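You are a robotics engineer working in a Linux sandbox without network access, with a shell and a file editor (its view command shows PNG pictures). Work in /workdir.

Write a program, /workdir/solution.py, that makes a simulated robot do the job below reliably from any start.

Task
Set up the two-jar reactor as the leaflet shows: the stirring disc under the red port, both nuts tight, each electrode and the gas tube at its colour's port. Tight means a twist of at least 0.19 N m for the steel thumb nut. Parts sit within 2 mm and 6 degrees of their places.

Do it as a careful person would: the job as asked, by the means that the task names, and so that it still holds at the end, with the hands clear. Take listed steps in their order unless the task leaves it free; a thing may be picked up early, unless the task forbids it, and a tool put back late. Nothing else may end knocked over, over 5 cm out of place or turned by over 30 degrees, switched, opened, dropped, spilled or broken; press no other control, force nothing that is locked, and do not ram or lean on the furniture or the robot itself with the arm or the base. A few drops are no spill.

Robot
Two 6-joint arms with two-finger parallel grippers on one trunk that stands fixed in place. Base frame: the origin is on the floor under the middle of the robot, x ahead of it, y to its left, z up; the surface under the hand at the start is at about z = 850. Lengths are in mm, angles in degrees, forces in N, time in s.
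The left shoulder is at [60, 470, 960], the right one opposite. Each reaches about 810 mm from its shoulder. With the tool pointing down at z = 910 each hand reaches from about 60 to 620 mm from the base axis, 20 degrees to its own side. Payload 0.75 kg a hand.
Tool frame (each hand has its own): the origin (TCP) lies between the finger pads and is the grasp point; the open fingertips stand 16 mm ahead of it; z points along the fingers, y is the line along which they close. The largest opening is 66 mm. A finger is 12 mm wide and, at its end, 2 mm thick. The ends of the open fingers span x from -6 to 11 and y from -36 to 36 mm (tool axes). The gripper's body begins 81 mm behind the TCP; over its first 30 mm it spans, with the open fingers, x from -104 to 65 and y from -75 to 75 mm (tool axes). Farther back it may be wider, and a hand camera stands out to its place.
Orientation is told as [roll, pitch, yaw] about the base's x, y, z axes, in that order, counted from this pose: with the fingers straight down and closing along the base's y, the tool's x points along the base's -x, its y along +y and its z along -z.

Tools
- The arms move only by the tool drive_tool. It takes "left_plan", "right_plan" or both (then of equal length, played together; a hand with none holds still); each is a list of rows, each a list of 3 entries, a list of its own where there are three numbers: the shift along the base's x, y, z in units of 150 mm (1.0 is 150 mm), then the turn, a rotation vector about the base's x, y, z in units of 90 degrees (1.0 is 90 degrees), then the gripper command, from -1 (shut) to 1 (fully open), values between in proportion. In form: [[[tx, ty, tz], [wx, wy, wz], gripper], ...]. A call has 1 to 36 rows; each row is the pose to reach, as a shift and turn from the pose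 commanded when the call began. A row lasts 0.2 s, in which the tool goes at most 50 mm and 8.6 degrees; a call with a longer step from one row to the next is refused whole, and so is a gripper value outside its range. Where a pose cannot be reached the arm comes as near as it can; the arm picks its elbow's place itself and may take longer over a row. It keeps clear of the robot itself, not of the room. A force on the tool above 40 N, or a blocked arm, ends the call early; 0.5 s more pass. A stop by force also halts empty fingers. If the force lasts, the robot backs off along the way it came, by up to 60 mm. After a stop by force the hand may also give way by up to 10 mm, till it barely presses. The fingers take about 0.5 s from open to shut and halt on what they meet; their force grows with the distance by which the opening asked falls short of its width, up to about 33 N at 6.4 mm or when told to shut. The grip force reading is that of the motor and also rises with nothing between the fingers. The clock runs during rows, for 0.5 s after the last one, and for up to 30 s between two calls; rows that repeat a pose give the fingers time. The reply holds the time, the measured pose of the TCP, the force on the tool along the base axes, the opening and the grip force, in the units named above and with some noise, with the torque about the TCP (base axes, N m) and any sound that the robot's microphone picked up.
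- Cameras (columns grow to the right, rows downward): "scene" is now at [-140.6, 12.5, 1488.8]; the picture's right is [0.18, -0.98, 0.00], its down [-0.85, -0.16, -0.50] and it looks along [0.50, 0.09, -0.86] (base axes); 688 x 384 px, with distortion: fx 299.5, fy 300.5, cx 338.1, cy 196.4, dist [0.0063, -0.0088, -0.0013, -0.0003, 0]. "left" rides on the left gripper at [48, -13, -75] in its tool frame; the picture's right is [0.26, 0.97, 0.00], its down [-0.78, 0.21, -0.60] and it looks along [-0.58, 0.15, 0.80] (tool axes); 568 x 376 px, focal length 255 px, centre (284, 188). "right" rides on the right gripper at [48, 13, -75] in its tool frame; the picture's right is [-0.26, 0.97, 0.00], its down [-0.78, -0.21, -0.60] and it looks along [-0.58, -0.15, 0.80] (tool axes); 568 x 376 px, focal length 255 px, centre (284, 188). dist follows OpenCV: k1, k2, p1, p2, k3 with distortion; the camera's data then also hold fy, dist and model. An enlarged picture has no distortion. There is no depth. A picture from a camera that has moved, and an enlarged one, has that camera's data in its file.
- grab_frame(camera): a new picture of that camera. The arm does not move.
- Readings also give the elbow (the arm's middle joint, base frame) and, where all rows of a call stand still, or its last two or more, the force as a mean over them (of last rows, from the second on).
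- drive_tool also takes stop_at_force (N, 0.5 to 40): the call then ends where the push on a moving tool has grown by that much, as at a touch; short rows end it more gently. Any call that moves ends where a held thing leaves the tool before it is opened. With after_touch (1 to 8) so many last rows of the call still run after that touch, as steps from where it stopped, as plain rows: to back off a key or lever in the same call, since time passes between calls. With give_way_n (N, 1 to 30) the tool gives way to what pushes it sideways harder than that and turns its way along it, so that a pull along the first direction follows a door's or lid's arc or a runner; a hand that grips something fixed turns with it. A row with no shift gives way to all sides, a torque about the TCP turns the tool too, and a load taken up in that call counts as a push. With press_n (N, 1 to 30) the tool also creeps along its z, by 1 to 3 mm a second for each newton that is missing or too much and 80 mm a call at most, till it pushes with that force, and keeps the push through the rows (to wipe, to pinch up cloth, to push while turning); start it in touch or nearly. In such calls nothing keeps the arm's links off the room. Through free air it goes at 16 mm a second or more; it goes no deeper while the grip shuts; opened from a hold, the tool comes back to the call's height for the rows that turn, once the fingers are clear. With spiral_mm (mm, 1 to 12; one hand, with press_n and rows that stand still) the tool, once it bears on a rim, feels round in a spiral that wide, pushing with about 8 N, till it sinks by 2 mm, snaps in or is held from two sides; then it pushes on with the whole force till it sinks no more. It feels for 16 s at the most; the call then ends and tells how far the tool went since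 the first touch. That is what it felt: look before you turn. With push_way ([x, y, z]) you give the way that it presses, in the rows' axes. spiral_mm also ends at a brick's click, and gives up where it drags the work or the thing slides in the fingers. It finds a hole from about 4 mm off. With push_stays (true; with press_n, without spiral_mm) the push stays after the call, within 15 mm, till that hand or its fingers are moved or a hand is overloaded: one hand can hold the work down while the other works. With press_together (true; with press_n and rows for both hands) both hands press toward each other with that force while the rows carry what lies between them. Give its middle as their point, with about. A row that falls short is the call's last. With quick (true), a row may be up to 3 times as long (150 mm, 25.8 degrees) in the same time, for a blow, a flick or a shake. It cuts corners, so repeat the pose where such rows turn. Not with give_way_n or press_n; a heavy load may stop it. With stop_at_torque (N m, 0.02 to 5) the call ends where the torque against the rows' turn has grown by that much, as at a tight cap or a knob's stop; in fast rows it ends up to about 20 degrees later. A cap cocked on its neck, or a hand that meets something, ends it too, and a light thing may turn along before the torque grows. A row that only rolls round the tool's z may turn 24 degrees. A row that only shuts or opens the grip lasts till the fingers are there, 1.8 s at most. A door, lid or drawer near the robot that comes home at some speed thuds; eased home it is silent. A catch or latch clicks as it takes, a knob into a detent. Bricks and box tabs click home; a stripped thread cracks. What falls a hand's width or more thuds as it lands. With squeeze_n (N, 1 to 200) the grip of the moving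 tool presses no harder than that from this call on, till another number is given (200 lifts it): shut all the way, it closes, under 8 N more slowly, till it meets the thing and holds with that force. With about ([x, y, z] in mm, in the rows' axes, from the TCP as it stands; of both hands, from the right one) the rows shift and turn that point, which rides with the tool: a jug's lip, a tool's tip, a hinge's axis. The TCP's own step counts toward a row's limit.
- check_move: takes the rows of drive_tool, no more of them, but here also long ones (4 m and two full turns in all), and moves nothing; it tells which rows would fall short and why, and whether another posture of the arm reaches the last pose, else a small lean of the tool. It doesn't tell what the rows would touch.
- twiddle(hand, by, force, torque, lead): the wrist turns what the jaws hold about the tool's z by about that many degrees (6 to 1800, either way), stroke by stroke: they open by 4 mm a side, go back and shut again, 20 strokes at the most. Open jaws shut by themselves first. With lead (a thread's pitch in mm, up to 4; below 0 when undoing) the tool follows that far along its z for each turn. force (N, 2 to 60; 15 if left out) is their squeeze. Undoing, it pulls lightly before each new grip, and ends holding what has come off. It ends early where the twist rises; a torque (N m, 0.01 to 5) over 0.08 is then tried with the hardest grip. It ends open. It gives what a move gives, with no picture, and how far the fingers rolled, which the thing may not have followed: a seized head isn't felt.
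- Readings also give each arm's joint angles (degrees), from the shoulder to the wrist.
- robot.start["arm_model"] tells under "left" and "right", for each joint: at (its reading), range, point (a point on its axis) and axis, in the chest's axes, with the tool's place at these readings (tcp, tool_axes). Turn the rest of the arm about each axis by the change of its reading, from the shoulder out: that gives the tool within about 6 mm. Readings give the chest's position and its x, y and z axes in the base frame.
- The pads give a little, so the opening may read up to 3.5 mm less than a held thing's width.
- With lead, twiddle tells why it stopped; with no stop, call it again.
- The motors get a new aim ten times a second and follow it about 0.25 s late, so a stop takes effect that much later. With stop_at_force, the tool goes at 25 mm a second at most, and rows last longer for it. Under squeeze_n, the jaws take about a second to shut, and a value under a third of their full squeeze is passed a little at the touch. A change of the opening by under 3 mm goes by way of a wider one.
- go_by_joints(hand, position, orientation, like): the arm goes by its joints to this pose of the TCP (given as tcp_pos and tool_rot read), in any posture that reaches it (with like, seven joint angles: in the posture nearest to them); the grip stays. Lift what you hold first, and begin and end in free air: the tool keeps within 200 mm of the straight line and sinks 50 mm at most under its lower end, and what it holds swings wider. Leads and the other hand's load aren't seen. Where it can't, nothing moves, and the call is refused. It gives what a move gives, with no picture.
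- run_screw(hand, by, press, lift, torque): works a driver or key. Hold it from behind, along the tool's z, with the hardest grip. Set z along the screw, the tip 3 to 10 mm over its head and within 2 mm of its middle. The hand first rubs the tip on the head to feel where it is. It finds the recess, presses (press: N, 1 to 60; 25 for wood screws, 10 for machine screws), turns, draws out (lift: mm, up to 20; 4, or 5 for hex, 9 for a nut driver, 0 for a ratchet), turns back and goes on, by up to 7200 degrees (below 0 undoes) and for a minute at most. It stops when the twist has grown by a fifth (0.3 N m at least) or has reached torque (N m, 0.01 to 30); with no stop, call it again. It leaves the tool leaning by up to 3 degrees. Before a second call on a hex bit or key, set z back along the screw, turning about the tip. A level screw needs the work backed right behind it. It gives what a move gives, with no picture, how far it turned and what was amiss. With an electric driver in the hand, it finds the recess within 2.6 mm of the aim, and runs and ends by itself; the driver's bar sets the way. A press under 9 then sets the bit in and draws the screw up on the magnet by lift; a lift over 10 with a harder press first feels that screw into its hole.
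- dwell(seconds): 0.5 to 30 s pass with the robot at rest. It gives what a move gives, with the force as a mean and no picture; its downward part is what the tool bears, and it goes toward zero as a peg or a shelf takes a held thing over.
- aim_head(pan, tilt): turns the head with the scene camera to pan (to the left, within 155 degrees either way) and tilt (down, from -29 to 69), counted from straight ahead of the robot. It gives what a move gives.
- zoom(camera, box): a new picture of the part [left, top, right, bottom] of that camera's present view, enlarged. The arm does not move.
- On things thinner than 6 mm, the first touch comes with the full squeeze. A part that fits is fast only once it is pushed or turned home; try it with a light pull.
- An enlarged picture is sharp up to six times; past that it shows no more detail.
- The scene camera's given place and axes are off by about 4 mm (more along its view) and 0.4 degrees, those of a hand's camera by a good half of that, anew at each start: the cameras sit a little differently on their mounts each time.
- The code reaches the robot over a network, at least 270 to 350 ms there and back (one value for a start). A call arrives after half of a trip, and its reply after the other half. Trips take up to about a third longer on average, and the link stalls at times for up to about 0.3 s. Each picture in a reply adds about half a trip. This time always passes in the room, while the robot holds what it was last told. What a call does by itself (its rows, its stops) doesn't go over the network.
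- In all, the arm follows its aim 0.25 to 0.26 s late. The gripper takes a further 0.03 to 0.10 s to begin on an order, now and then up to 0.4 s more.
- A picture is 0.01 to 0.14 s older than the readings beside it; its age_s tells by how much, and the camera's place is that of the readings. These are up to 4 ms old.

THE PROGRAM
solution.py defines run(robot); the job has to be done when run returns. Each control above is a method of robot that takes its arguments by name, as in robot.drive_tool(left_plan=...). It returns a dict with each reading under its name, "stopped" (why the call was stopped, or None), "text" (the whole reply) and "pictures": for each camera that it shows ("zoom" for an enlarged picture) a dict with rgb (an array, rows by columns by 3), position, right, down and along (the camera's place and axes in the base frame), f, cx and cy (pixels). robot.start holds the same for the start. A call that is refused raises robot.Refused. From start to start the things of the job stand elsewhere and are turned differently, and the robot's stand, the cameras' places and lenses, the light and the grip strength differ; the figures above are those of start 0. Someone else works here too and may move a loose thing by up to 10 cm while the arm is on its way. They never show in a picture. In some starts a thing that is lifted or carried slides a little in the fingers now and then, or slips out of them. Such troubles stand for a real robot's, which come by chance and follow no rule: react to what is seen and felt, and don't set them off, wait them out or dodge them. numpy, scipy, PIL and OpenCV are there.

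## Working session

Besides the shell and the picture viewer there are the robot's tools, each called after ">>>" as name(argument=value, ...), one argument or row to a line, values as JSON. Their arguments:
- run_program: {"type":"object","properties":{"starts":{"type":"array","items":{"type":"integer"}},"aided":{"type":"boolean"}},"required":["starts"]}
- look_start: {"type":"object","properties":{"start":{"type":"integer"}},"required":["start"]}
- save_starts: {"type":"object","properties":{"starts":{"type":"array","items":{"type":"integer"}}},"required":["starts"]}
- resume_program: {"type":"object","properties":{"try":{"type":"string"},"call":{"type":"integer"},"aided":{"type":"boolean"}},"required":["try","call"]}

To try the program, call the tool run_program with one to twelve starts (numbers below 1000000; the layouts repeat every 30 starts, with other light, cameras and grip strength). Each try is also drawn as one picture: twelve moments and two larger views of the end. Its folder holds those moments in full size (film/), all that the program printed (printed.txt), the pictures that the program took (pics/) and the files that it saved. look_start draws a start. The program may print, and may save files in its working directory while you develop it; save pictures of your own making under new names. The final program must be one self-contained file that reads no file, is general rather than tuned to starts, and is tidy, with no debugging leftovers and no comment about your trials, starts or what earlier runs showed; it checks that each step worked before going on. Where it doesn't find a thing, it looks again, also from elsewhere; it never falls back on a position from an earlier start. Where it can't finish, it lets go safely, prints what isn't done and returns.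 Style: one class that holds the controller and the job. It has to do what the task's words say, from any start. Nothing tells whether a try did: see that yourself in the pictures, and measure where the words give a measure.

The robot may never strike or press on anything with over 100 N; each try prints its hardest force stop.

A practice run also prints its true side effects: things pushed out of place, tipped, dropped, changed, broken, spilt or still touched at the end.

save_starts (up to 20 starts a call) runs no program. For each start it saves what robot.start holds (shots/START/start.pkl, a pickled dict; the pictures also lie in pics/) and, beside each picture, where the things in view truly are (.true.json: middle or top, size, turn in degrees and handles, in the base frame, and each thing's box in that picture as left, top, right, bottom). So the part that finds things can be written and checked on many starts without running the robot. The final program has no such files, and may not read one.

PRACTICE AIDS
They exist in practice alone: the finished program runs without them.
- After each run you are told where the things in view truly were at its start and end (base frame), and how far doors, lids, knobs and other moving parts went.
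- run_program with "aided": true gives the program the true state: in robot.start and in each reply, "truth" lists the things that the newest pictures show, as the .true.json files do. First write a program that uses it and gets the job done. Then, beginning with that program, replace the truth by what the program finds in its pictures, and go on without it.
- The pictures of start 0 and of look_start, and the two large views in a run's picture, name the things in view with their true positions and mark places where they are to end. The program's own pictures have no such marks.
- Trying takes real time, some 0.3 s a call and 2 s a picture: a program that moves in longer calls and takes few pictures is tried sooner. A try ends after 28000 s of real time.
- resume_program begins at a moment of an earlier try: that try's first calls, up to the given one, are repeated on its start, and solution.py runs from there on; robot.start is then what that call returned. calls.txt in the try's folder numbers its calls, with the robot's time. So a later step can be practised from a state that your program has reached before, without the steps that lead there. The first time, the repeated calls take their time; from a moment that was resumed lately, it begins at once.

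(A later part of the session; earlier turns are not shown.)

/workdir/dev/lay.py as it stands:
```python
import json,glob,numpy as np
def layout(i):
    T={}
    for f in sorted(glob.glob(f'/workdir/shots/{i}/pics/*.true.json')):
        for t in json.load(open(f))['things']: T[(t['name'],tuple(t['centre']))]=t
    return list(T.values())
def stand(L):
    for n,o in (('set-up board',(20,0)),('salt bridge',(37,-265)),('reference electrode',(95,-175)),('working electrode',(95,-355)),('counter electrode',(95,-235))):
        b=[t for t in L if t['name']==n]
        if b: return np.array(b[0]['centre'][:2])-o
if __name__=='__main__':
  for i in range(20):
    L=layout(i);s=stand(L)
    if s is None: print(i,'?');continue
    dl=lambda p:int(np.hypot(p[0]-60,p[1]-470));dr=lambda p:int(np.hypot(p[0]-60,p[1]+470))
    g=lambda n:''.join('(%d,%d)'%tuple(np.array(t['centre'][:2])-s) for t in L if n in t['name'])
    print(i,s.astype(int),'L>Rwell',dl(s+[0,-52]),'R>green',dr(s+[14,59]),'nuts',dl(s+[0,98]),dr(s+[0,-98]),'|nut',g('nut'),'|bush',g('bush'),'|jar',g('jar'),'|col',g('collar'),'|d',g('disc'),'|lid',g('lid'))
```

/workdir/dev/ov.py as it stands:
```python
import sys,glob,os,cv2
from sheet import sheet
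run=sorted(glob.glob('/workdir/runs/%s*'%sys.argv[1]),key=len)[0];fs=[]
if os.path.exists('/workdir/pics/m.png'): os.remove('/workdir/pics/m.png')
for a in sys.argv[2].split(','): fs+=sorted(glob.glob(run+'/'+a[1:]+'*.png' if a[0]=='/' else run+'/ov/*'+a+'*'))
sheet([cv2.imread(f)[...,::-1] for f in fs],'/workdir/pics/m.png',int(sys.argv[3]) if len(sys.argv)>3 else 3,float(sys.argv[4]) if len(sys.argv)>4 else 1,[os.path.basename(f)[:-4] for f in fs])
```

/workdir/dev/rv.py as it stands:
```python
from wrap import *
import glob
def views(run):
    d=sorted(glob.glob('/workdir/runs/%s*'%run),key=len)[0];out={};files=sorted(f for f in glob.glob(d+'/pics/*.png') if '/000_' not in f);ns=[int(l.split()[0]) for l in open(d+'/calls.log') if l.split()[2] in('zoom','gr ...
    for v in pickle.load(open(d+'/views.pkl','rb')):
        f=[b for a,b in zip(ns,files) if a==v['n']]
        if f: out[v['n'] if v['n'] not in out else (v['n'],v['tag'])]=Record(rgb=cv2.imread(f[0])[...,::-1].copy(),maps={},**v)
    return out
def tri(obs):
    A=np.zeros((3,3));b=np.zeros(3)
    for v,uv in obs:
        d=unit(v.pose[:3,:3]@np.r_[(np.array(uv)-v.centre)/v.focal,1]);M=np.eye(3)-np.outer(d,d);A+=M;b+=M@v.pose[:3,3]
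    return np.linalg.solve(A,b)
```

>>> run_program(
  starts=[0,2,5,6,10,19],
  aided=true,
)

```text
start 0: the program ran to its end; ended at 1603 s after 842 calls; force stops 0; side effects: none; picture: runs/024_start0/film.png
truly, at the start (base frame, mm): cell jar middle [257.0, 287.0, 891.0], turned -3.0 degrees; sealing collar middle [342.0, 473.0, 857.0], turned 102.0 degrees; cell jar middle [341.0, 171.0, 891.0], turned 94.0 degrees; sealing collar middle [386.0, 379.0, 863.0], turned -17.0 degrees; stirring disc middle [323.0, 330.0, 861.0], turned 68.0 degrees; cell lid middle [243.0, -255.0, 861.0], turned -90.0 degrees; bushing middle [329.0, 226.0, 865.0], turned 105.0 degrees; bushing middle [214.0, 59.0, 865.0], turned 155.0 degrees; working electrode middle [380.0, -345.0, 912.0], turned -90.0 degrees; reference electrode middle [380.0, -165.0, 912.0], turned -90.0 degrees; counter electrode middle [380.0, -225.0, 912.0], turned -90.0 degrees; gas tube middle [380.0, -285.0, 915.0], turned -90.0 degrees; salt bridge middle [322.0, -255.0, 930.0], turned -90.0 degrees; steel thumb nut middle [368.0, 107.0, 862.0], turned 74.0 degrees; steel thumb nut middle [387.0, -117.0, 862.0], turned -25.0 degrees; set-up board middle [305.0, 10.0, 891.0], turned -90.0 degrees
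truly, at the end (base frame, mm): cell jar middle [287.0, -41.0, 905.0], turned -46.0 degrees; sealing collar middle [287.0, -41.0, 940.0], turned -49.0 degrees; cell jar middle [288.0, 62.0, 905.0], turned 154.0 degrees; sealing collar middle [288.0, 62.0, 940.0], turned 28.0 degrees; stirring disc middle [288.0, 63.0, 879.0], turned 70.0 degrees; cell lid middle [288.0, 11.0, 953.0], turned -91.0 degrees; bushing middle [303.0, 70.0, 958.0], turned 104.0 degrees; bushing middle [275.0, 69.0, 958.0], turned 169.0 degrees; bushing middle [273.0, -48.0, 958.0], turned 22.0 degrees; working electrode middle [380.0, -345.0, 912.0], turned -90.0 degrees; reference electrode middle [380.0, -165.0, 912.0], turned -90.0 degrees; counter electrode middle [380.0, -225.0, 912.0], turned -90.0 degrees; gas tube middle [380.0, -285.0, 915.0], turned -90.0 degrees; salt bridge middle [322.0, -255.0, 930.0], turned -90.0 degrees; steel thumb nut middle [288.0, 108.0, 965.0], turned -165.0 degrees; steel thumb nut middle [286.0, -88.0, 965.0], turned -75.0 degrees
survey 113s 35 pics cpu 65 missing [] disc(38,322):3mm,0deg
Mishap: the jar has gone from under the hand.
Mishap: the jar is not where it was.
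Mishap: the nut is not seen in its place.
Mishap: the nut is not seen down on the lid.
Mishap: the bushing is not seen in its place.
Mishap: there is no way to take the bushing.
cut off at bushing
1567s 210 pics cpu 442

start 2: the program ran to its end; ended at 1566 s after 897 calls; force stops 0; side effects: none; picture: runs/024_start2/film.png
truly, at the start (base frame, mm): cell jar middle [357.0, 190.0, 891.0], turned -90.0 degrees; sealing collar middle [339.0, 317.0, 863.0], turned 94.0 degrees; cell jar middle [455.0, 190.0, 891.0], turned -90.0 degrees; sealing collar middle [431.0, 302.0, 863.0], turned -114.0 degrees; stirring disc middle [383.0, 408.0, 858.0], turned 29.0 degrees; cell lid middle [369.0, -293.0, 861.0], turned 91.0 degrees; bushing middle [454.0, -19.0, 864.0], turned -96.0 degrees; bushing middle [309.0, 107.0, 865.0], turned 59.0 degrees; working electrode middle [480.0, -345.0, 912.0], turned -90.0 degrees; reference electrode middle [480.0, -165.0, 912.0], turned -90.0 degrees; counter electrode middle [480.0, -225.0, 912.0], turned -90.0 degrees; gas tube middle [480.0, -285.0, 915.0], turned -90.0 degrees; salt bridge middle [422.0, -255.0, 930.0], turned -90.0 degrees; steel thumb nut middle [480.0, 115.0, 862.0], turned -90.0 degrees; jar stand middle [385.0, 10.0, 913.0], turned -90.0 degrees; set-up board middle [405.0, 10.0, 891.0], turned -90.0 degrees
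truly, at the end (base frame, mm): cell jar middle [386.0, -42.0, 905.0], turned -150.0 degrees; sealing collar middle [385.0, 62.0, 940.0], turned 155.0 degrees; cell jar middle [386.0, 62.0, 905.0], turned -137.0 degrees; cell lid middle [386.0, 11.0, 953.0], turned -90.0 degrees; bushing middle [309.0, 107.0, 865.0], turned 59.0 degrees; reference electrode middle [480.0, -165.0, 912.0], turned -90.0 degrees; counter electrode middle [480.0, -225.0, 912.0], turned -90.0 degrees; gas tube middle [480.0, -285.0, 915.0], turned -90.0 degrees; salt bridge middle [422.0, -255.0, 930.0], turned -90.0 degrees; steel thumb nut middle [386.0, 108.0, 971.0], turned -106.0 degrees; steel thumb nut middle [321.0, -29.0, 862.0], turned -121.0 degrees; jar stand middle [386.0, 10.0, 913.0], turned -90.0 degrees; two-jar reactor leaflet middle [617.0, 90.0, 983.0], turned -90.0 degrees; set-up board middle [405.0, 10.0, 891.0], turned -90.0 degrees; notebook middle [430.0, -695.0, 856.0], turned -94.0 degrees
survey 386s 101 pics cpu 267 missing [] disc(0,398):3mm,18deg bushing(76,-30):2mm,90deg
Mishap: the jar does not go in.
Mishap: the jar does not go in.
Mishap: the lid is not seen in its place.
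Mishap: the nut is not seen in its place.
Mishap: the nut is not seen on its stud.
Mishap: the nut is not seen on its stud.
cut off at nut
1564s 242 pics cpu 474

start 5: the program ran to its end; ended at 2493 s after 1342 calls; force stops 0; side effects: none; picture: runs/024_start5/film.png
truly, at the start (base frame, mm): cell jar middle [357.0, 190.0, 891.0], turned -90.0 degrees; sealing collar middle [339.0, 351.0, 863.0], turned 21.0 degrees; cell jar middle [446.0, 224.0, 891.0], turned 138.0 degrees; sealing collar middle [488.0, 374.0, 863.0], turned -75.0 degrees; stirring disc middle [371.0, 459.0, 855.0], turned 46.0 degrees; cell lid middle [319.0, -252.0, 861.0], turned -90.0 degrees; bushing middle [447.0, 4.0, 865.0], turned 49.0 degrees; bushing middle [389.0, -152.0, 865.0], turned 126.0 degrees; bushing middle [552.0, -163.0, 859.0], turned 75.0 degrees; working electrode middle [480.0, -345.0, 912.0], turned -90.0 degrees; reference electrode middle [480.0, -165.0, 912.0], turned -90.0 degrees; counter electrode middle [480.0, -225.0, 912.0], turned -90.0 degrees; gas tube middle [480.0, -285.0, 915.0], turned -90.0 degrees; salt bridge middle [422.0, -255.0, 930.0], turned -90.0 degrees; steel thumb nut middle [478.0, 126.0, 862.0], turned 101.0 degrees; notebook middle [430.0, -695.0, 856.0], turned -94.0 degrees
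truly, at the end (base frame, mm): cell jar middle [386.0, -42.0, 905.0], turned -155.0 degrees; sealing collar middle [386.0, -42.0, 940.0], turned -87.0 degrees; cell jar middle [388.0, 62.0, 905.0], turned -160.0 degrees; sealing collar middle [388.0, 62.0, 940.0], turned -3.0 degrees; stirring disc middle [385.0, 63.0, 879.0], turned 119.0 degrees; cell lid middle [387.0, 10.0, 953.0], turned -92.0 degrees; bushing middle [404.0, 68.0, 958.0], turned 50.0 degrees; bushing middle [375.0, 69.0, 958.0], turned 155.0 degrees; bushing middle [372.0, -48.0, 958.0], turned -63.0 degrees; working electrode middle [480.0, -345.0, 912.0], turned -90.0 degrees; reference electrode middle [480.0, -165.0, 912.0], turned -90.0 degrees; counter electrode middle [480.0, -225.0, 912.0], turned -90.0 degrees; gas tube middle [480.0, -285.0, 915.0], turned -90.0 degrees; salt bridge middle [422.0, -255.0, 930.0], turned -90.0 degrees; steel thumb nut middle [390.0, 108.0, 965.0], turned 43.0 degrees; steel thumb nut middle [384.0, -88.0, 965.0], turned -2.0 degrees
truly, parts that move: stirring speed knob turns from 0 (shut) to 280 (open) degrees: 0 at the start, 0 to 0 on the way, 0 at the end
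survey 112s 34 pics cpu 61 missing []
Mishap: the nut is not seen in its place.
Mishap: the nut does not go in.
Mishap: the nut does not go in.
Mishap: the bushing is not seen in its place.
Mishap: there is no way to take the bushing.
Mishap: there is no way to take the bushing.
cut off at bushing
2478s 290 pics cpu 572

start 6: the program ran to its end; ended at 848 s after 483 calls; force stops 0; side effects: none; picture: runs/024_start6/film.png
truly, at the start (base frame, mm): cell jar middle [251.0, 173.0, 891.0], turned -132.0 degrees; sealing collar middle [231.0, 328.0, 863.0], turned -160.0 degrees; cell jar middle [362.0, 299.0, 891.0], turned 39.0 degrees; sealing collar middle [345.0, 465.0, 857.0], turned -42.0 degrees; stirring disc middle [305.0, 362.0, 861.0], turned -90.0 degrees; cell lid middle [243.0, -255.0, 861.0], turned -90.0 degrees; bushing middle [352.0, 55.0, 865.0], turned 134.0 degrees; bushing middle [353.0, -54.0, 865.0], turned 32.0 degrees; working electrode middle [380.0, -345.0, 912.0], turned -90.0 degrees; reference electrode middle [380.0, -165.0, 912.0], turned -90.0 degrees; counter electrode middle [380.0, -225.0, 912.0], turned -90.0 degrees; gas tube middle [380.0, -285.0, 915.0], turned -90.0 degrees; salt bridge middle [322.0, -255.0, 930.0], turned -90.0 degrees; steel thumb nut middle [380.0, 115.0, 862.0], turned -90.0 degrees; steel thumb nut middle [380.0, -95.0, 862.0], turned -90.0 degrees; jar stand middle [285.0, 10.0, 913.0], turned -90.0 degrees
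truly, at the end (base frame, mm): cell jar middle [286.0, 62.0, 905.0], turned -135.0 degrees; sealing collar middle [284.0, -41.0, 940.0], turned 93.0 degrees; cell jar middle [285.0, -41.0, 905.0], turned -22.0 degrees; sealing collar middle [286.0, 62.0, 940.0], turned 12.0 degrees; stirring disc middle [285.0, 62.0, 879.0], turned -89.0 degrees; cell lid middle [285.0, 10.0, 953.0], turned -91.0 degrees; bushing middle [352.0, 55.0, 865.0], turned 134.0 degrees; bushing middle [353.0, -54.0, 865.0], turned 32.0 degrees; bushing middle [428.0, -228.0, 859.0], turned 1.0 degrees; working electrode middle [380.0, -345.0, 912.0], turned -90.0 degrees; reference electrode middle [380.0, -165.0, 912.0], turned -90.0 degrees; counter electrode middle [380.0, -225.0, 912.0], turned -90.0 degrees; gas tube middle [380.0, -285.0, 915.0], turned -90.0 degrees; salt bridge middle [322.0, -255.0, 930.0], turned -90.0 degrees; steel thumb nut middle [288.0, 108.0, 965.0], turned 180.0 degrees; steel thumb nut middle [222.0, -29.0, 862.0], turned -30.0 degrees
survey 114s 36 pics cpu 67 missing []
Mishap: the nut is not seen in its place.
Mishap: the nut is not seen on its stud.
Mishap: the nut is not seen on its stud.
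Mishap: the nut is not seen on its stud.
Mishap: the nut is not seen down on the lid.
Mishap: the nut is not seen on its stud.
cut off at nut
846s 136 pics cpu 195

start 10: the program ran to its end; ended at 1294 s after 723 calls; force stops 0; side effects: tc nut is still touched; picture: runs/024_start10/film.png
truly, at the start (base frame, mm): cell jar middle [407.0, 240.0, 891.0], turned -90.0 degrees; sealing collar middle [391.0, 438.0, 863.0], turned -178.0 degrees; cell jar middle [505.0, 240.0, 891.0], turned -90.0 degrees; sealing collar middle [477.0, 460.0, 862.0], turned 5.0 degrees; stirring disc middle [446.0, 336.0, 861.0], turned 149.0 degrees; cell lid middle [401.0, -263.0, 861.0], turned 101.0 degrees; bushing middle [529.0, 348.0, 865.0], turned -33.0 degrees; working electrode middle [530.0, -295.0, 912.0], turned -90.0 degrees; reference electrode middle [530.0, -115.0, 912.0], turned -90.0 degrees; counter electrode middle [530.0, -175.0, 912.0], turned -90.0 degrees; gas tube middle [530.0, -235.0, 915.0], turned -90.0 degrees; salt bridge middle [472.0, -205.0, 930.0], turned -90.0 degrees; steel thumb nut middle [530.0, 165.0, 862.0], turned -90.0 degrees; steel thumb nut middle [530.0, -45.0, 862.0], turned -90.0 degrees; jar stand middle [435.0, 60.0, 913.0], turned -90.0 degrees; notebook middle [480.0, -645.0, 856.0], turned -94.0 degrees
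truly, at the end (base frame, mm): cell jar middle [434.0, 9.0, 905.0], turned -133.0 degrees; sealing collar middle [434.0, 8.0, 940.0], turned 92.0 degrees; cell jar middle [434.0, 113.0, 905.0], turned -25.0 degrees; sealing collar middle [433.0, 113.0, 940.0], turned 80.0 degrees; stirring disc middle [433.0, 114.0, 879.0], turned -135.0 degrees; cell lid middle [435.0, 61.0, 953.0], turned -90.0 degrees; bushing middle [529.0, 348.0, 865.0], turned -33.0 degrees; working electrode middle [530.0, -295.0, 912.0], turned -90.0 degrees; reference electrode middle [530.0, -115.0, 912.0], turned -90.0 degrees; counter electrode middle [530.0, -175.0, 912.0], turned -90.0 degrees; gas tube middle [530.0, -235.0, 915.0], turned -90.0 degrees; salt bridge middle [472.0, -205.0, 930.0], turned -90.0 degrees; steel thumb nut middle [434.0, 158.0, 971.0], turned 74.0 degrees; steel thumb nut middle [433.0, 154.0, 993.0], turned -89.0 degrees; jar stand middle [434.0, 60.0, 913.0], turned -90.0 degrees; set-up board middle [455.0, 60.0, 891.0], turned -90.0 degrees
truly, parts that move: heat knob turns from 0 (shut) to 280 (open) degrees: 0 at the start, 0 to 0 on the way, 0 at the end
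survey 97s 36 pics cpu 52 missing [] collar(42,399):2mm,11deg
Mishap: the collar is not seen in its place.
Mishap: the lid is not seen in its place.
Mishap: the nut has gone from under the hand.
Mishap: the nut is not where it was.
Mishap: the nut is not seen in its place.
Mishap: the nut does not go in.
cut off at nut
1293s 188 pics cpu 324

start 19: the program ran to its end; ended at 1469 s after 672 calls; force stops 0; side effects: none; picture: runs/024_start19/film.png
truly, at the start (base frame, mm): cell jar middle [257.0, 240.0, 891.0], turned -90.0 degrees; sealing collar middle [257.0, 335.0, 863.0], turned -90.0 degrees; cell jar middle [369.0, 277.0, 891.0], turned -160.0 degrees; sealing collar middle [381.0, 439.0, 863.0], turned 15.0 degrees; stirring disc middle [282.0, 457.0, 858.0], turned -171.0 degrees; cell lid middle [243.0, -205.0, 861.0], turned -90.0 degrees; bushing middle [387.0, 110.0, 868.0], turned -90.0 degrees; bushing middle [203.0, 311.0, 865.0], turned -36.0 degrees; bushing middle [205.0, 113.0, 865.0], turned -40.0 degrees; working electrode middle [380.0, -295.0, 912.0], turned -90.0 degrees; reference electrode middle [380.0, -115.0, 912.0], turned -90.0 degrees; counter electrode middle [380.0, -175.0, 912.0], turned -90.0 degrees; gas tube middle [380.0, -235.0, 915.0], turned -90.0 degrees; salt bridge middle [322.0, -205.0, 930.0], turned -90.0 degrees; steel thumb nut middle [370.0, 206.0, 862.0], turned 12.0 degrees; steel thumb nut middle [458.0, -103.0, 856.0], turned 169.0 degrees
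truly, at the end (base frame, mm): cell jar middle [285.0, 8.0, 905.0], turned -139.0 degrees; sealing collar middle [257.0, 335.0, 863.0], turned -90.0 degrees; cell jar middle [285.0, 112.0, 905.0], turned -100.0 degrees; sealing collar middle [381.0, 439.0, 863.0], turned 15.0 degrees; stirring disc middle [274.0, 104.0, 884.0], turned 129.0 degrees; cell lid middle [222.0, -206.0, 861.0], turned -93.0 degrees; bushing middle [387.0, 110.0, 868.0], turned -90.0 degrees; bushing middle [203.0, 311.0, 865.0], turned -36.0 degrees; bushing middle [205.0, 113.0, 865.0], turned -40.0 degrees; working electrode middle [380.0, -295.0, 912.0], turned -90.0 degrees; reference electrode middle [380.0, -115.0, 912.0], turned -90.0 degrees; counter electrode middle [380.0, -175.0, 912.0], turned -90.0 degrees; gas tube middle [380.0, -235.0, 915.0], turned -90.0 degrees; salt bridge middle [322.0, -205.0, 930.0], turned -90.0 degrees; steel thumb nut middle [370.0, 206.0, 862.0], turned 12.0 degrees; steel thumb nut middle [458.0, -103.0, 856.0], turned 169.0 degrees
truly, parts that move: stirring speed knob turns from 0 (shut) to 280 (open) degrees: 0 at the start, 0 to 0 on the way, 0 at the end
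survey 101s 25 pics cpu 58 missing [] disc(-1,398):4mm,18deg
Mishap: the jar does not go in.
Mishap: the disc is not seen in its place.
Mishap: no disc is found.
Mishap: no disc is found.
Mishap: no disc is found.
Mishap: no disc is found.
cut off at disc
1468s 218 pics cpu 399
```

```bash
cd /workdir; cat sim.out | cut -c1-330; grep -h -E "sits_|trouble|stall|host" runs/024_start0/log.txt | cut -c1-150 | grep -v host | head -60
```

```text
== 2 [385.0  10.0]
   ! 34 jar touch at [-65.9 -17.2 27.9 -178.4 19.6 -179.5]
   ! 48 jar touch at [-71.8 -74.5 16.9 178.0 44.1 163.4]
The reactor is set up.
pull4 pull2 bushing:r20/2 nut:l45/13 jar:l25/2 jar:l0/0 disc:l0/0 collar:l25/2 collar:l-5/0 lid:r-20/4 nut:l-5/0 nut:r15/1 bushing:l5/0 bushing:l10/0 bushing:r15/22 green:r-50/12 red:r-40/9 yellow:r15/1 blue:r25/3 bridge:r35/6 | calls 735 pics 156 t 1258 cpu 76
== 3 [385.0 -40.0]
   ! 141 disc touch at [-3.9 73.3 100.7 -179.5 15.5 105.5]
   ! 330 nut touch at [83.1 103.9 48.7 -179.1 35.0 89.9]
   ! 508 bushing touch at [148.4 -228.4 54.9 -179.2 -33.5 134.3]
The reactor is set up.
pull3 pull4 pull3 nut:r-10/1 jar:l35/5 jar:l15/1 disc:l15/1 collar:l35/5 collar:l15/1 lid:r10/0 nut:l25/2 nut:l40/17 bushing:l15/1 bushing:l10/0 bushing:r-35/9 green:r30/4 red:r30/4 yellow:r10/0 blue:r-10/0 bridge:r25/3 | calls 719 pics 154 t 1227 cpu 86
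== 4 [385.0  10.0]
   ! 26 jar touch at [-71.9 -36.2 18.1 177.7 44.5 178.2]
   ! 520 bushing touch at [-14.8 -164.0 80.6 179.8 -35.5 -1.0]
   ! 529 bushing touch at [3.7 -158.5 76.4 -178.2 -40.8 -1.4]
The reactor is set up.
pull4 pull3 nut:l45/13 jar:l25/2 jar:l0/0 disc:l0/0 collar:l25/2 collar:l-5/0 lid:r20/4 nut:l-5/0 nut:r10/0 bushing:l5/0 bushing:r15/22 bushing:l5/0 bushing:r-40/41 green:r-50/12 red:r-40/9 yellow:r15/1 blue:r25/3 bridge:r35/6 | calls 729 pics 156 t 1262 cpu 134
== 5 [385.0  10.0]
   ! 7 jar touch at [-65.1 -11.3 27.7 178.3 19.6 179.3]
   ! 31 jar touch at [-70.3 -74.9 16.9 178.0 44.1 163.1]
   ! 457 bushing touch at [-1.5 -163.3 56.0 179.8 34.4 -165.5]
   ! 472 bushing touch at [-16.0 60.8 130.8 -179.8 34.1 -135.0]
   ! 484 bushing touch at [166.1 -178.4 52.2 179.6 19.9 -90.1]
The reactor is set up.
bushing:l20/1 nut:l45/13 jar:l25/2 jar:l0/0 disc:l0/0 collar:l25/2 collar:l-5/0 lid:r25/2 nut:l-5/0 nut:r15/1 bushing:l5/0 bushing:r35/9 bushing:r20/25 green:r-50/12 red:r-40/9 yellow:r15/1 blue:r25/3 bridge:r35/6 | calls 697 pics 148 t 1192 cpu 105
== 6 [285.0  10.0]
The reactor is set up.
pull4 pull2 nut:r-10/0 jar:l10/0 jar:l0/0 disc:l0/0 collar:l15/1 collar:l0/0 lid:r10/0 nut:l-5/0 nut:r10/0 bushing:l5/0 bushing:r20/1 bushing:r-20/1 green:r30/4 red:r30/4 yellow:r5/0 blue:r-10/0 bridge:r20/2 | calls 658 pics 150 t 1136 cpu 74
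== 7 [285.0 110.0]
   ! 10 jar touch at [-54.3 -211.4 28.5 -178.3 24.8 -179.6]
The reactor is set up.
pull2 pull2 nut:l-15/1 jar:l0/0 jar:l0/0 disc:l0/0 collar:l0/0 collar:l-5/0 lid:l25/4 nut:l0/0 nut:l-5/0 bushing:l0/0 bushing:l5/0 bushing:l5/0 green:l30/5 red:r-55/14 yellow:r25/2 blue:r40/18 bridge:r45/9 | calls 647 pics 150 t 1115 cpu 68
== 8 [285.0  60.0]
The reactor is set up.
pull2 pull2 jar:l0/0 jar:l0/0 disc:l0/0 collar:l0/0 collar:l0/0 lid:r20/3 nut:l-5/0 nut:l5/23 bushing:l10/1 bushing:r30/4 bushing:r20/2 green:l-45/10 red:r-45/10 yellow:r15/1 blue:r25/3 bridge:r35/5 | calls 655 pics 144 t 1141 cpu 64
== 9 [335.0  60.0]
   ! 10 jar touch at [-55.5 -211.6 28.9 -178.3 24.5 -179.4]
   ! 30 jar touch at [-68.8 -50.9 20.6 178.3 24.5 179.2]
The reactor is set up.
pull2 pull2 nut:l25/6 jar:l5/0 jar:l0/0 disc:l0/0 collar:l5/0 collar:l0/0 lid:r25/4 nut:l10/0 nut:l20/2 bushing:l0/0 bushing:l15/1 bushing:l5/9 green:r-50/14 red:r-50/12 yellow:r20/1 blue:r-30/7 bridge:r40/7 | calls 661 pics 150 t 1169 cpu 70
== 10 [435.0  60.0]
   ! 26 jar touch at [-72.2 -114.6 16.5 178.1 44.0 163.5]
   ! 154 collar touch at [43.3 68.1 98.4 178.5 -0.5 -105.4]
   ! 345 bushing range [49.0 47.0 29.0 -0.0 98.0  0.0]
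   ! 467 bushing range [ 49.0  46.0  30.0   0.0  97.0 -28.0]
Mishap: there is no way to take the bushing.
Mishap: there is no way to take the bushing.
Mishap: there is no way to take the bushing.
Mishap: there is no way to take the bushing.
Mishap: there is no way to take the bushing.
Stopped while placing the bushing: 5 attempts have failed.
Not done: bushing, bushing, green, red, yellow, blue, bridge
pull4 pull2 nut:l45/14 jar:l20/1 jar:l0/0 disc:l0/0 collar:l20/2 collar:l0/0 lid:r-40/16 nut:l-5/2 nut:r20/1 bushing:l5/0 | calls 498 pics 94 t 857 cpu 218
== 11 [285.0  10.0]
The reactor is set up.
pull4 pull2 nut:r-10/0 jar:l10/0 jar:l0/0 disc:l0/0 collar:l15/1 collar:l0/0 lid:r10/0 nut:l10/0 nut:r10/0 bushing:l0/0 bushing:l0/0 bushing:r-30/4 green:r30/4 red:r30/4 yellow:r5/0 blue:r-10/0 bridge:r20/2 | calls 668 pics 150 t 1137 cpu 72
== 12 [335.0 110.0]
   ! 10 jar touch at [-54.9 -211.6 27.9 -178.3 24.6 -179.6]
   ! 484 bushing touch at [168.3 -168.6 54.1 -179.7 30.0 -90.0]
   ! 494 bushing touch at [-16.4 -60.9 128.9 -178.9 28.8 -149.4]
The reactor is set up.
pull2 pull2 nut:l15/1 jar:l0/0 jar:l0/0 disc:l0/0 collar:l0/0 collar:l0/0 lid:l25/12 nut:l-5/0 nut:l10/0 bushing:l-5/0 bushing:l10/0 bushing:r30/27 green:l-45/9 red:r-55/17 yellow:r30/4 blue:r45/36 bridge:r50/11 | calls 662 pics 150 t 1132 cpu 86
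== 13 [435.0  10.0]
   ! 7 jar touch at [-69.6 3.8 19.7 178.3 29.5 179.2]
   ! 92 disc touch at [-1.9 87.9 94.3 178.5 -29.2 -89.3]
Mishap: there is no way to take the nut.
Mishap: there is no way to take the nut.
Mishap: there is no way to take the nut.
Mishap: there is no way to take the nut.
Mishap: there is no way to take the nut.
Stopped while placing the nut: 5 attempts have failed.
Not done: nut, bushing, bushing, bushing, green, red, yellow, blue, bridge
nut:l30/5 jar:l30/4 jar:l10/0 disc:l-45/14 collar:l30/4 collar:l10/0 lid:r25/10 nut:l10/0 | calls 295 pics 66 t 510 cpu 116
== 14 [285.0  10.0]
   ! 31 jar touch at [-86.1 21.8 30.1 179.1 -8.9 0.3]
The reactor is set up.
pull4 pull2 nut:r-10/0 jar:l10/0 jar:l0/0 disc:l0/0 collar:l15/1 collar:l0/0 lid:r10/0 nut:l10/0 nut:l20/11 bushing:l5/0 bushing:l10/0 bushing:r10/0 green:r30/4 red:r30/4 yellow:r5/0 blue:r-10/0 bridge:r20/2 | calls 660 pics 150 t 1120 cpu 68
== 15 [435.0 -40.0]
   ! 151 disc touch at [-4.7 76.3 101.2 -179.6 19.6 107.3]
   ! 261 nut range [-48.0  46.0  29.0  -0.0 102.0   0.0]
   ! 347 nut range [-48.0  46.0  29.0   0.0 102.0 -27.0]
   ! 356 nut touch at [-7.9 -93.8 126.4 -179.8 48.4 119.7]
Mishap: there is no way to take the bushing.
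Mishap: there is no way to take the bushing.
Mishap: there is no way to take the bushing.
Mishap: there is no way to take the bushing.
Mishap: there is no way to take the bushing.
Stopped while placing the bushing: 5 attempts have failed.
Not done: bushing, green, red, yellow, blue, bridge
pull4 pull3 pull4 pull2 nut:r20/43 jar:l40/7 jar:l25/2 disc:l20/1 collar:l40/7 collar:l20/1 lid:r-20/2 nut:l25/3 nut:l50/23 bushing:l25/2 bushing:r30/32 | calls 514 pics 110 t 906 cpu 201
== 16 [385.0 110.0]
   ! 344 bushing range [-55.0  46.0  28.0   0.0 102.0  -0.0]
   ! 430 bushing range [-55.0  46.0  28.0  -0.0 101.0 -27.0]
Mishap: there is no way to take the bushing.
Mishap: there is no way to take the bushing.
Mishap: there is no way to take the bushing.
Mishap: there is no way to take the bushing.
Mishap: there is no way to take the bushing.
Stopped while placing the bushing: 5 attempts have failed.
Not done: bushing, green, red, yellow, blue, bridge
pull3 pull2 nut:l-30/5 jar:l0/0 jar:l0/0 disc:l0/0 collar:l-5/0 collar:l0/0 lid:r-40/12 nut:l-5/0 nut:l15/1 bushing:l0/0 bushing:l5/0 | calls 488 pics 102 t 831 cpu 122
== 17 [285.0 160.0]
   ! 21 jar touch at [-7.7 -153.3 45.6 -179.6 -43.0 -0.2]
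The reactor is set up.
pull2 pull2 bushing:l-45/16 jar:l0/0 jar:l0/0 disc:l0/0 collar:l0/0 collar:l0/0 lid:l15/1 nut:l5/7 nut:l10/23 bushing:l0/0 bushing:l10/0 bushing:l10/0 green:l20/2 red:r35/8 red:l5/0 yellow:l-40/7 blue:l50/16 bridge:l40/8 | calls 682 pics 156 t 1167 cpu 76
== 18 [335.0  60.0]
   ! 10 jar touch at [-55.5 -211.6 28.9 -178.3 24.5 -179.4]
   ! 30 jar touch at [-68.5 -101.5 26.7 178.2 24.6 179.2]
The reactor is set up.
pull2 pull2 nut:l25/6 jar:l5/0 jar:l0/0 disc:l0/0 collar:l10/0 collar:l0/0 lid:r25/4 nut:l15/1 nut:l25/9 bushing:l10/0 bushing:l10/0 bushing:r-25/4 green:r-50/14 red:r-50/12 yellow:r20/1 blue:r-30/7 bridge:r40/7 | calls 691 pics 150 t 1210 cpu 73
== 19 [285.0  60.0]
The reactor is set up.
pull2 pull2 jar:l0/0 jar:l0/0 disc:l0/0 collar:l0/0 collar:l0/0 lid:r20/3 nut:l0/0 nut:r25/3 bushing:l0/0 bushing:l0/0 bushing:l5/0 green:l-45/10 red:r-45/10 yellow:r15/1 blue:r25/3 bridge:r35/5 | calls 615 pics 144 t 1065 cpu 56
98 223s trouble the jar has gone from under the hand
104 230s trouble the jar is not where it was
108 241s sits_jar sc 0.22 n 165 [-0.3 0.1 -0.7 -0.5 -2.4 -0.0]
111 246s sits_jar sc 0.40 n 166 [-0.3 0.2 -0.6 0.1 -2.5 -0.0]
146 341s stall 8.42
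159 355s stall 7.82
170 368s sits_jar sc 0.80 n 168 [-0.1 0.0 -0.3 0.1 -0.1 -0.0]
204 422s stall 7.29
221 441s sits_jar sc 0.76 n 174 [0.1 -0.2 -0.6 0.3 0.0 0.0]
244 482s sits_disc sc 0.66 n 63 [1.0 0.5 -0.0 -0.0 -0.0 -0.0]
278 540s sits_collar sc 0.65 n 177 [-0.2 0.4 -1.8 -1.0 -0.8 -0.0]
312 596s sits_collar sc 0.78 n 176 [-0.2 -0.6 -1.2 0.7 0.0 -0.0]
349 659s sits_lid sc 0.95 n 281 [0.1 -0.2 0.5 -0.2 -0.1 -0.2]
380 718s stall 4.55
393 733s stall 4.85
411 752s sits_nut sc 0.58 n 92 [-0.1 -0.2 -1.6 0.8 -0.2 0.0]
414 757s sits_nut sc 0.63 n 93 [-0.1 -0.3 -1.7 1.0 -0.1 0.0]
417 763s sits_nut sc 0.60 n 91 [-0.2 -0.1 -0.3 0.2 -0.2 -0.0]
507 924s sits_nut sc 0.60 n 92 [-0.2 -0.3 -1.0 0.6 -0.6 0.0]
540 979s sits_nut sc 0.49 n 93 [-0.2 -0.4 -2.0 0.9 -0.3 -0.0]
543 983s sits_nut sc 0.56 n 93 [-0.1 -0.2 -1.7 0.8 -0.2 0.0]
543 983s trouble the nut is not seen in its place
546 988s sits_nut sc 0.54 n 92 [-0.1 -0.2 -1.3 0.5 -0.3 0.0]
549 993s sits_nut sc 0.60 n 92 [-0.2 -0.2 -1.2 0.8 -0.4 -0.0]
552 999s sits_nut sc 0.53 n 91 [-0.1 -0.2 -1.9 0.1 -0.4 -0.0]
555 1004s sits_nut sc 0.62 n 91 [-0.1 -0.3 -1.9 0.3 -0.5 0.0]
650 1179s sits_nut sc 0.52 n 91 [-0.0 -0.2 -1.4 0.3 -0.2 0.0]
653 1183s sits_nut sc 0.55 n 92 [-0.1 -0.1 -1.8 0.2 -0.2 0.0]
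653 1183s trouble the nut is not seen down on the lid
656 1188s sits_nut sc 0.56 n 92 [-0.0 -0.1 -1.6 0.1 -0.1 -0.0]
659 1193s sits_nut sc 0.61 n 91 [-0.1 -0.2 -1.7 0.3 -0.2 0.0]
704 1262s sits_nut sc 0.56 n 92 [-0.0 -0.1 -1.9 0.1 -0.0 -0.0]
707 1267s sits_nut sc 0.65 n 91 [-0.1 -0.2 -1.7 0.3 -0.2 -0.0]
742 1320s sits_bushing sc 0.81 n 83 [0.0 0.2 0.2 -0.4 -0.3 0.0]
773 1366s sits_bushing sc 0.73 n 83 [0.1 -0.3 -0.5 1.6 0.6 0.0]
809 1433s sits_bushing sc 0.92 n 66 [-0.0 0.1 -1.3 -0.1 -0.4 0.0]
812 1437s sits_bushing sc 0.95 n 66 [-0.0 0.1 -1.1 -0.0 -0.2 0.0]
812 1437s trouble the bushing is not seen in its place
815 1441s sits_bushing sc 0.96 n 66 [-0.1 0.2 -1.1 -0.3 -0.6 0.0]
818 1446s sits_bushing sc 0.93 n 66 [-0.1 0.2 -1.2 -0.3 -0.4 0.0]
842 1568s trouble there is no way to take the bushing
```

```bash
cd /workdir; python3 dev/ov.py 024_start0 411_sits,414_sits,540_sits,653_sits,809_sits,812_sits 3 .9
```

```text
(no output)
```

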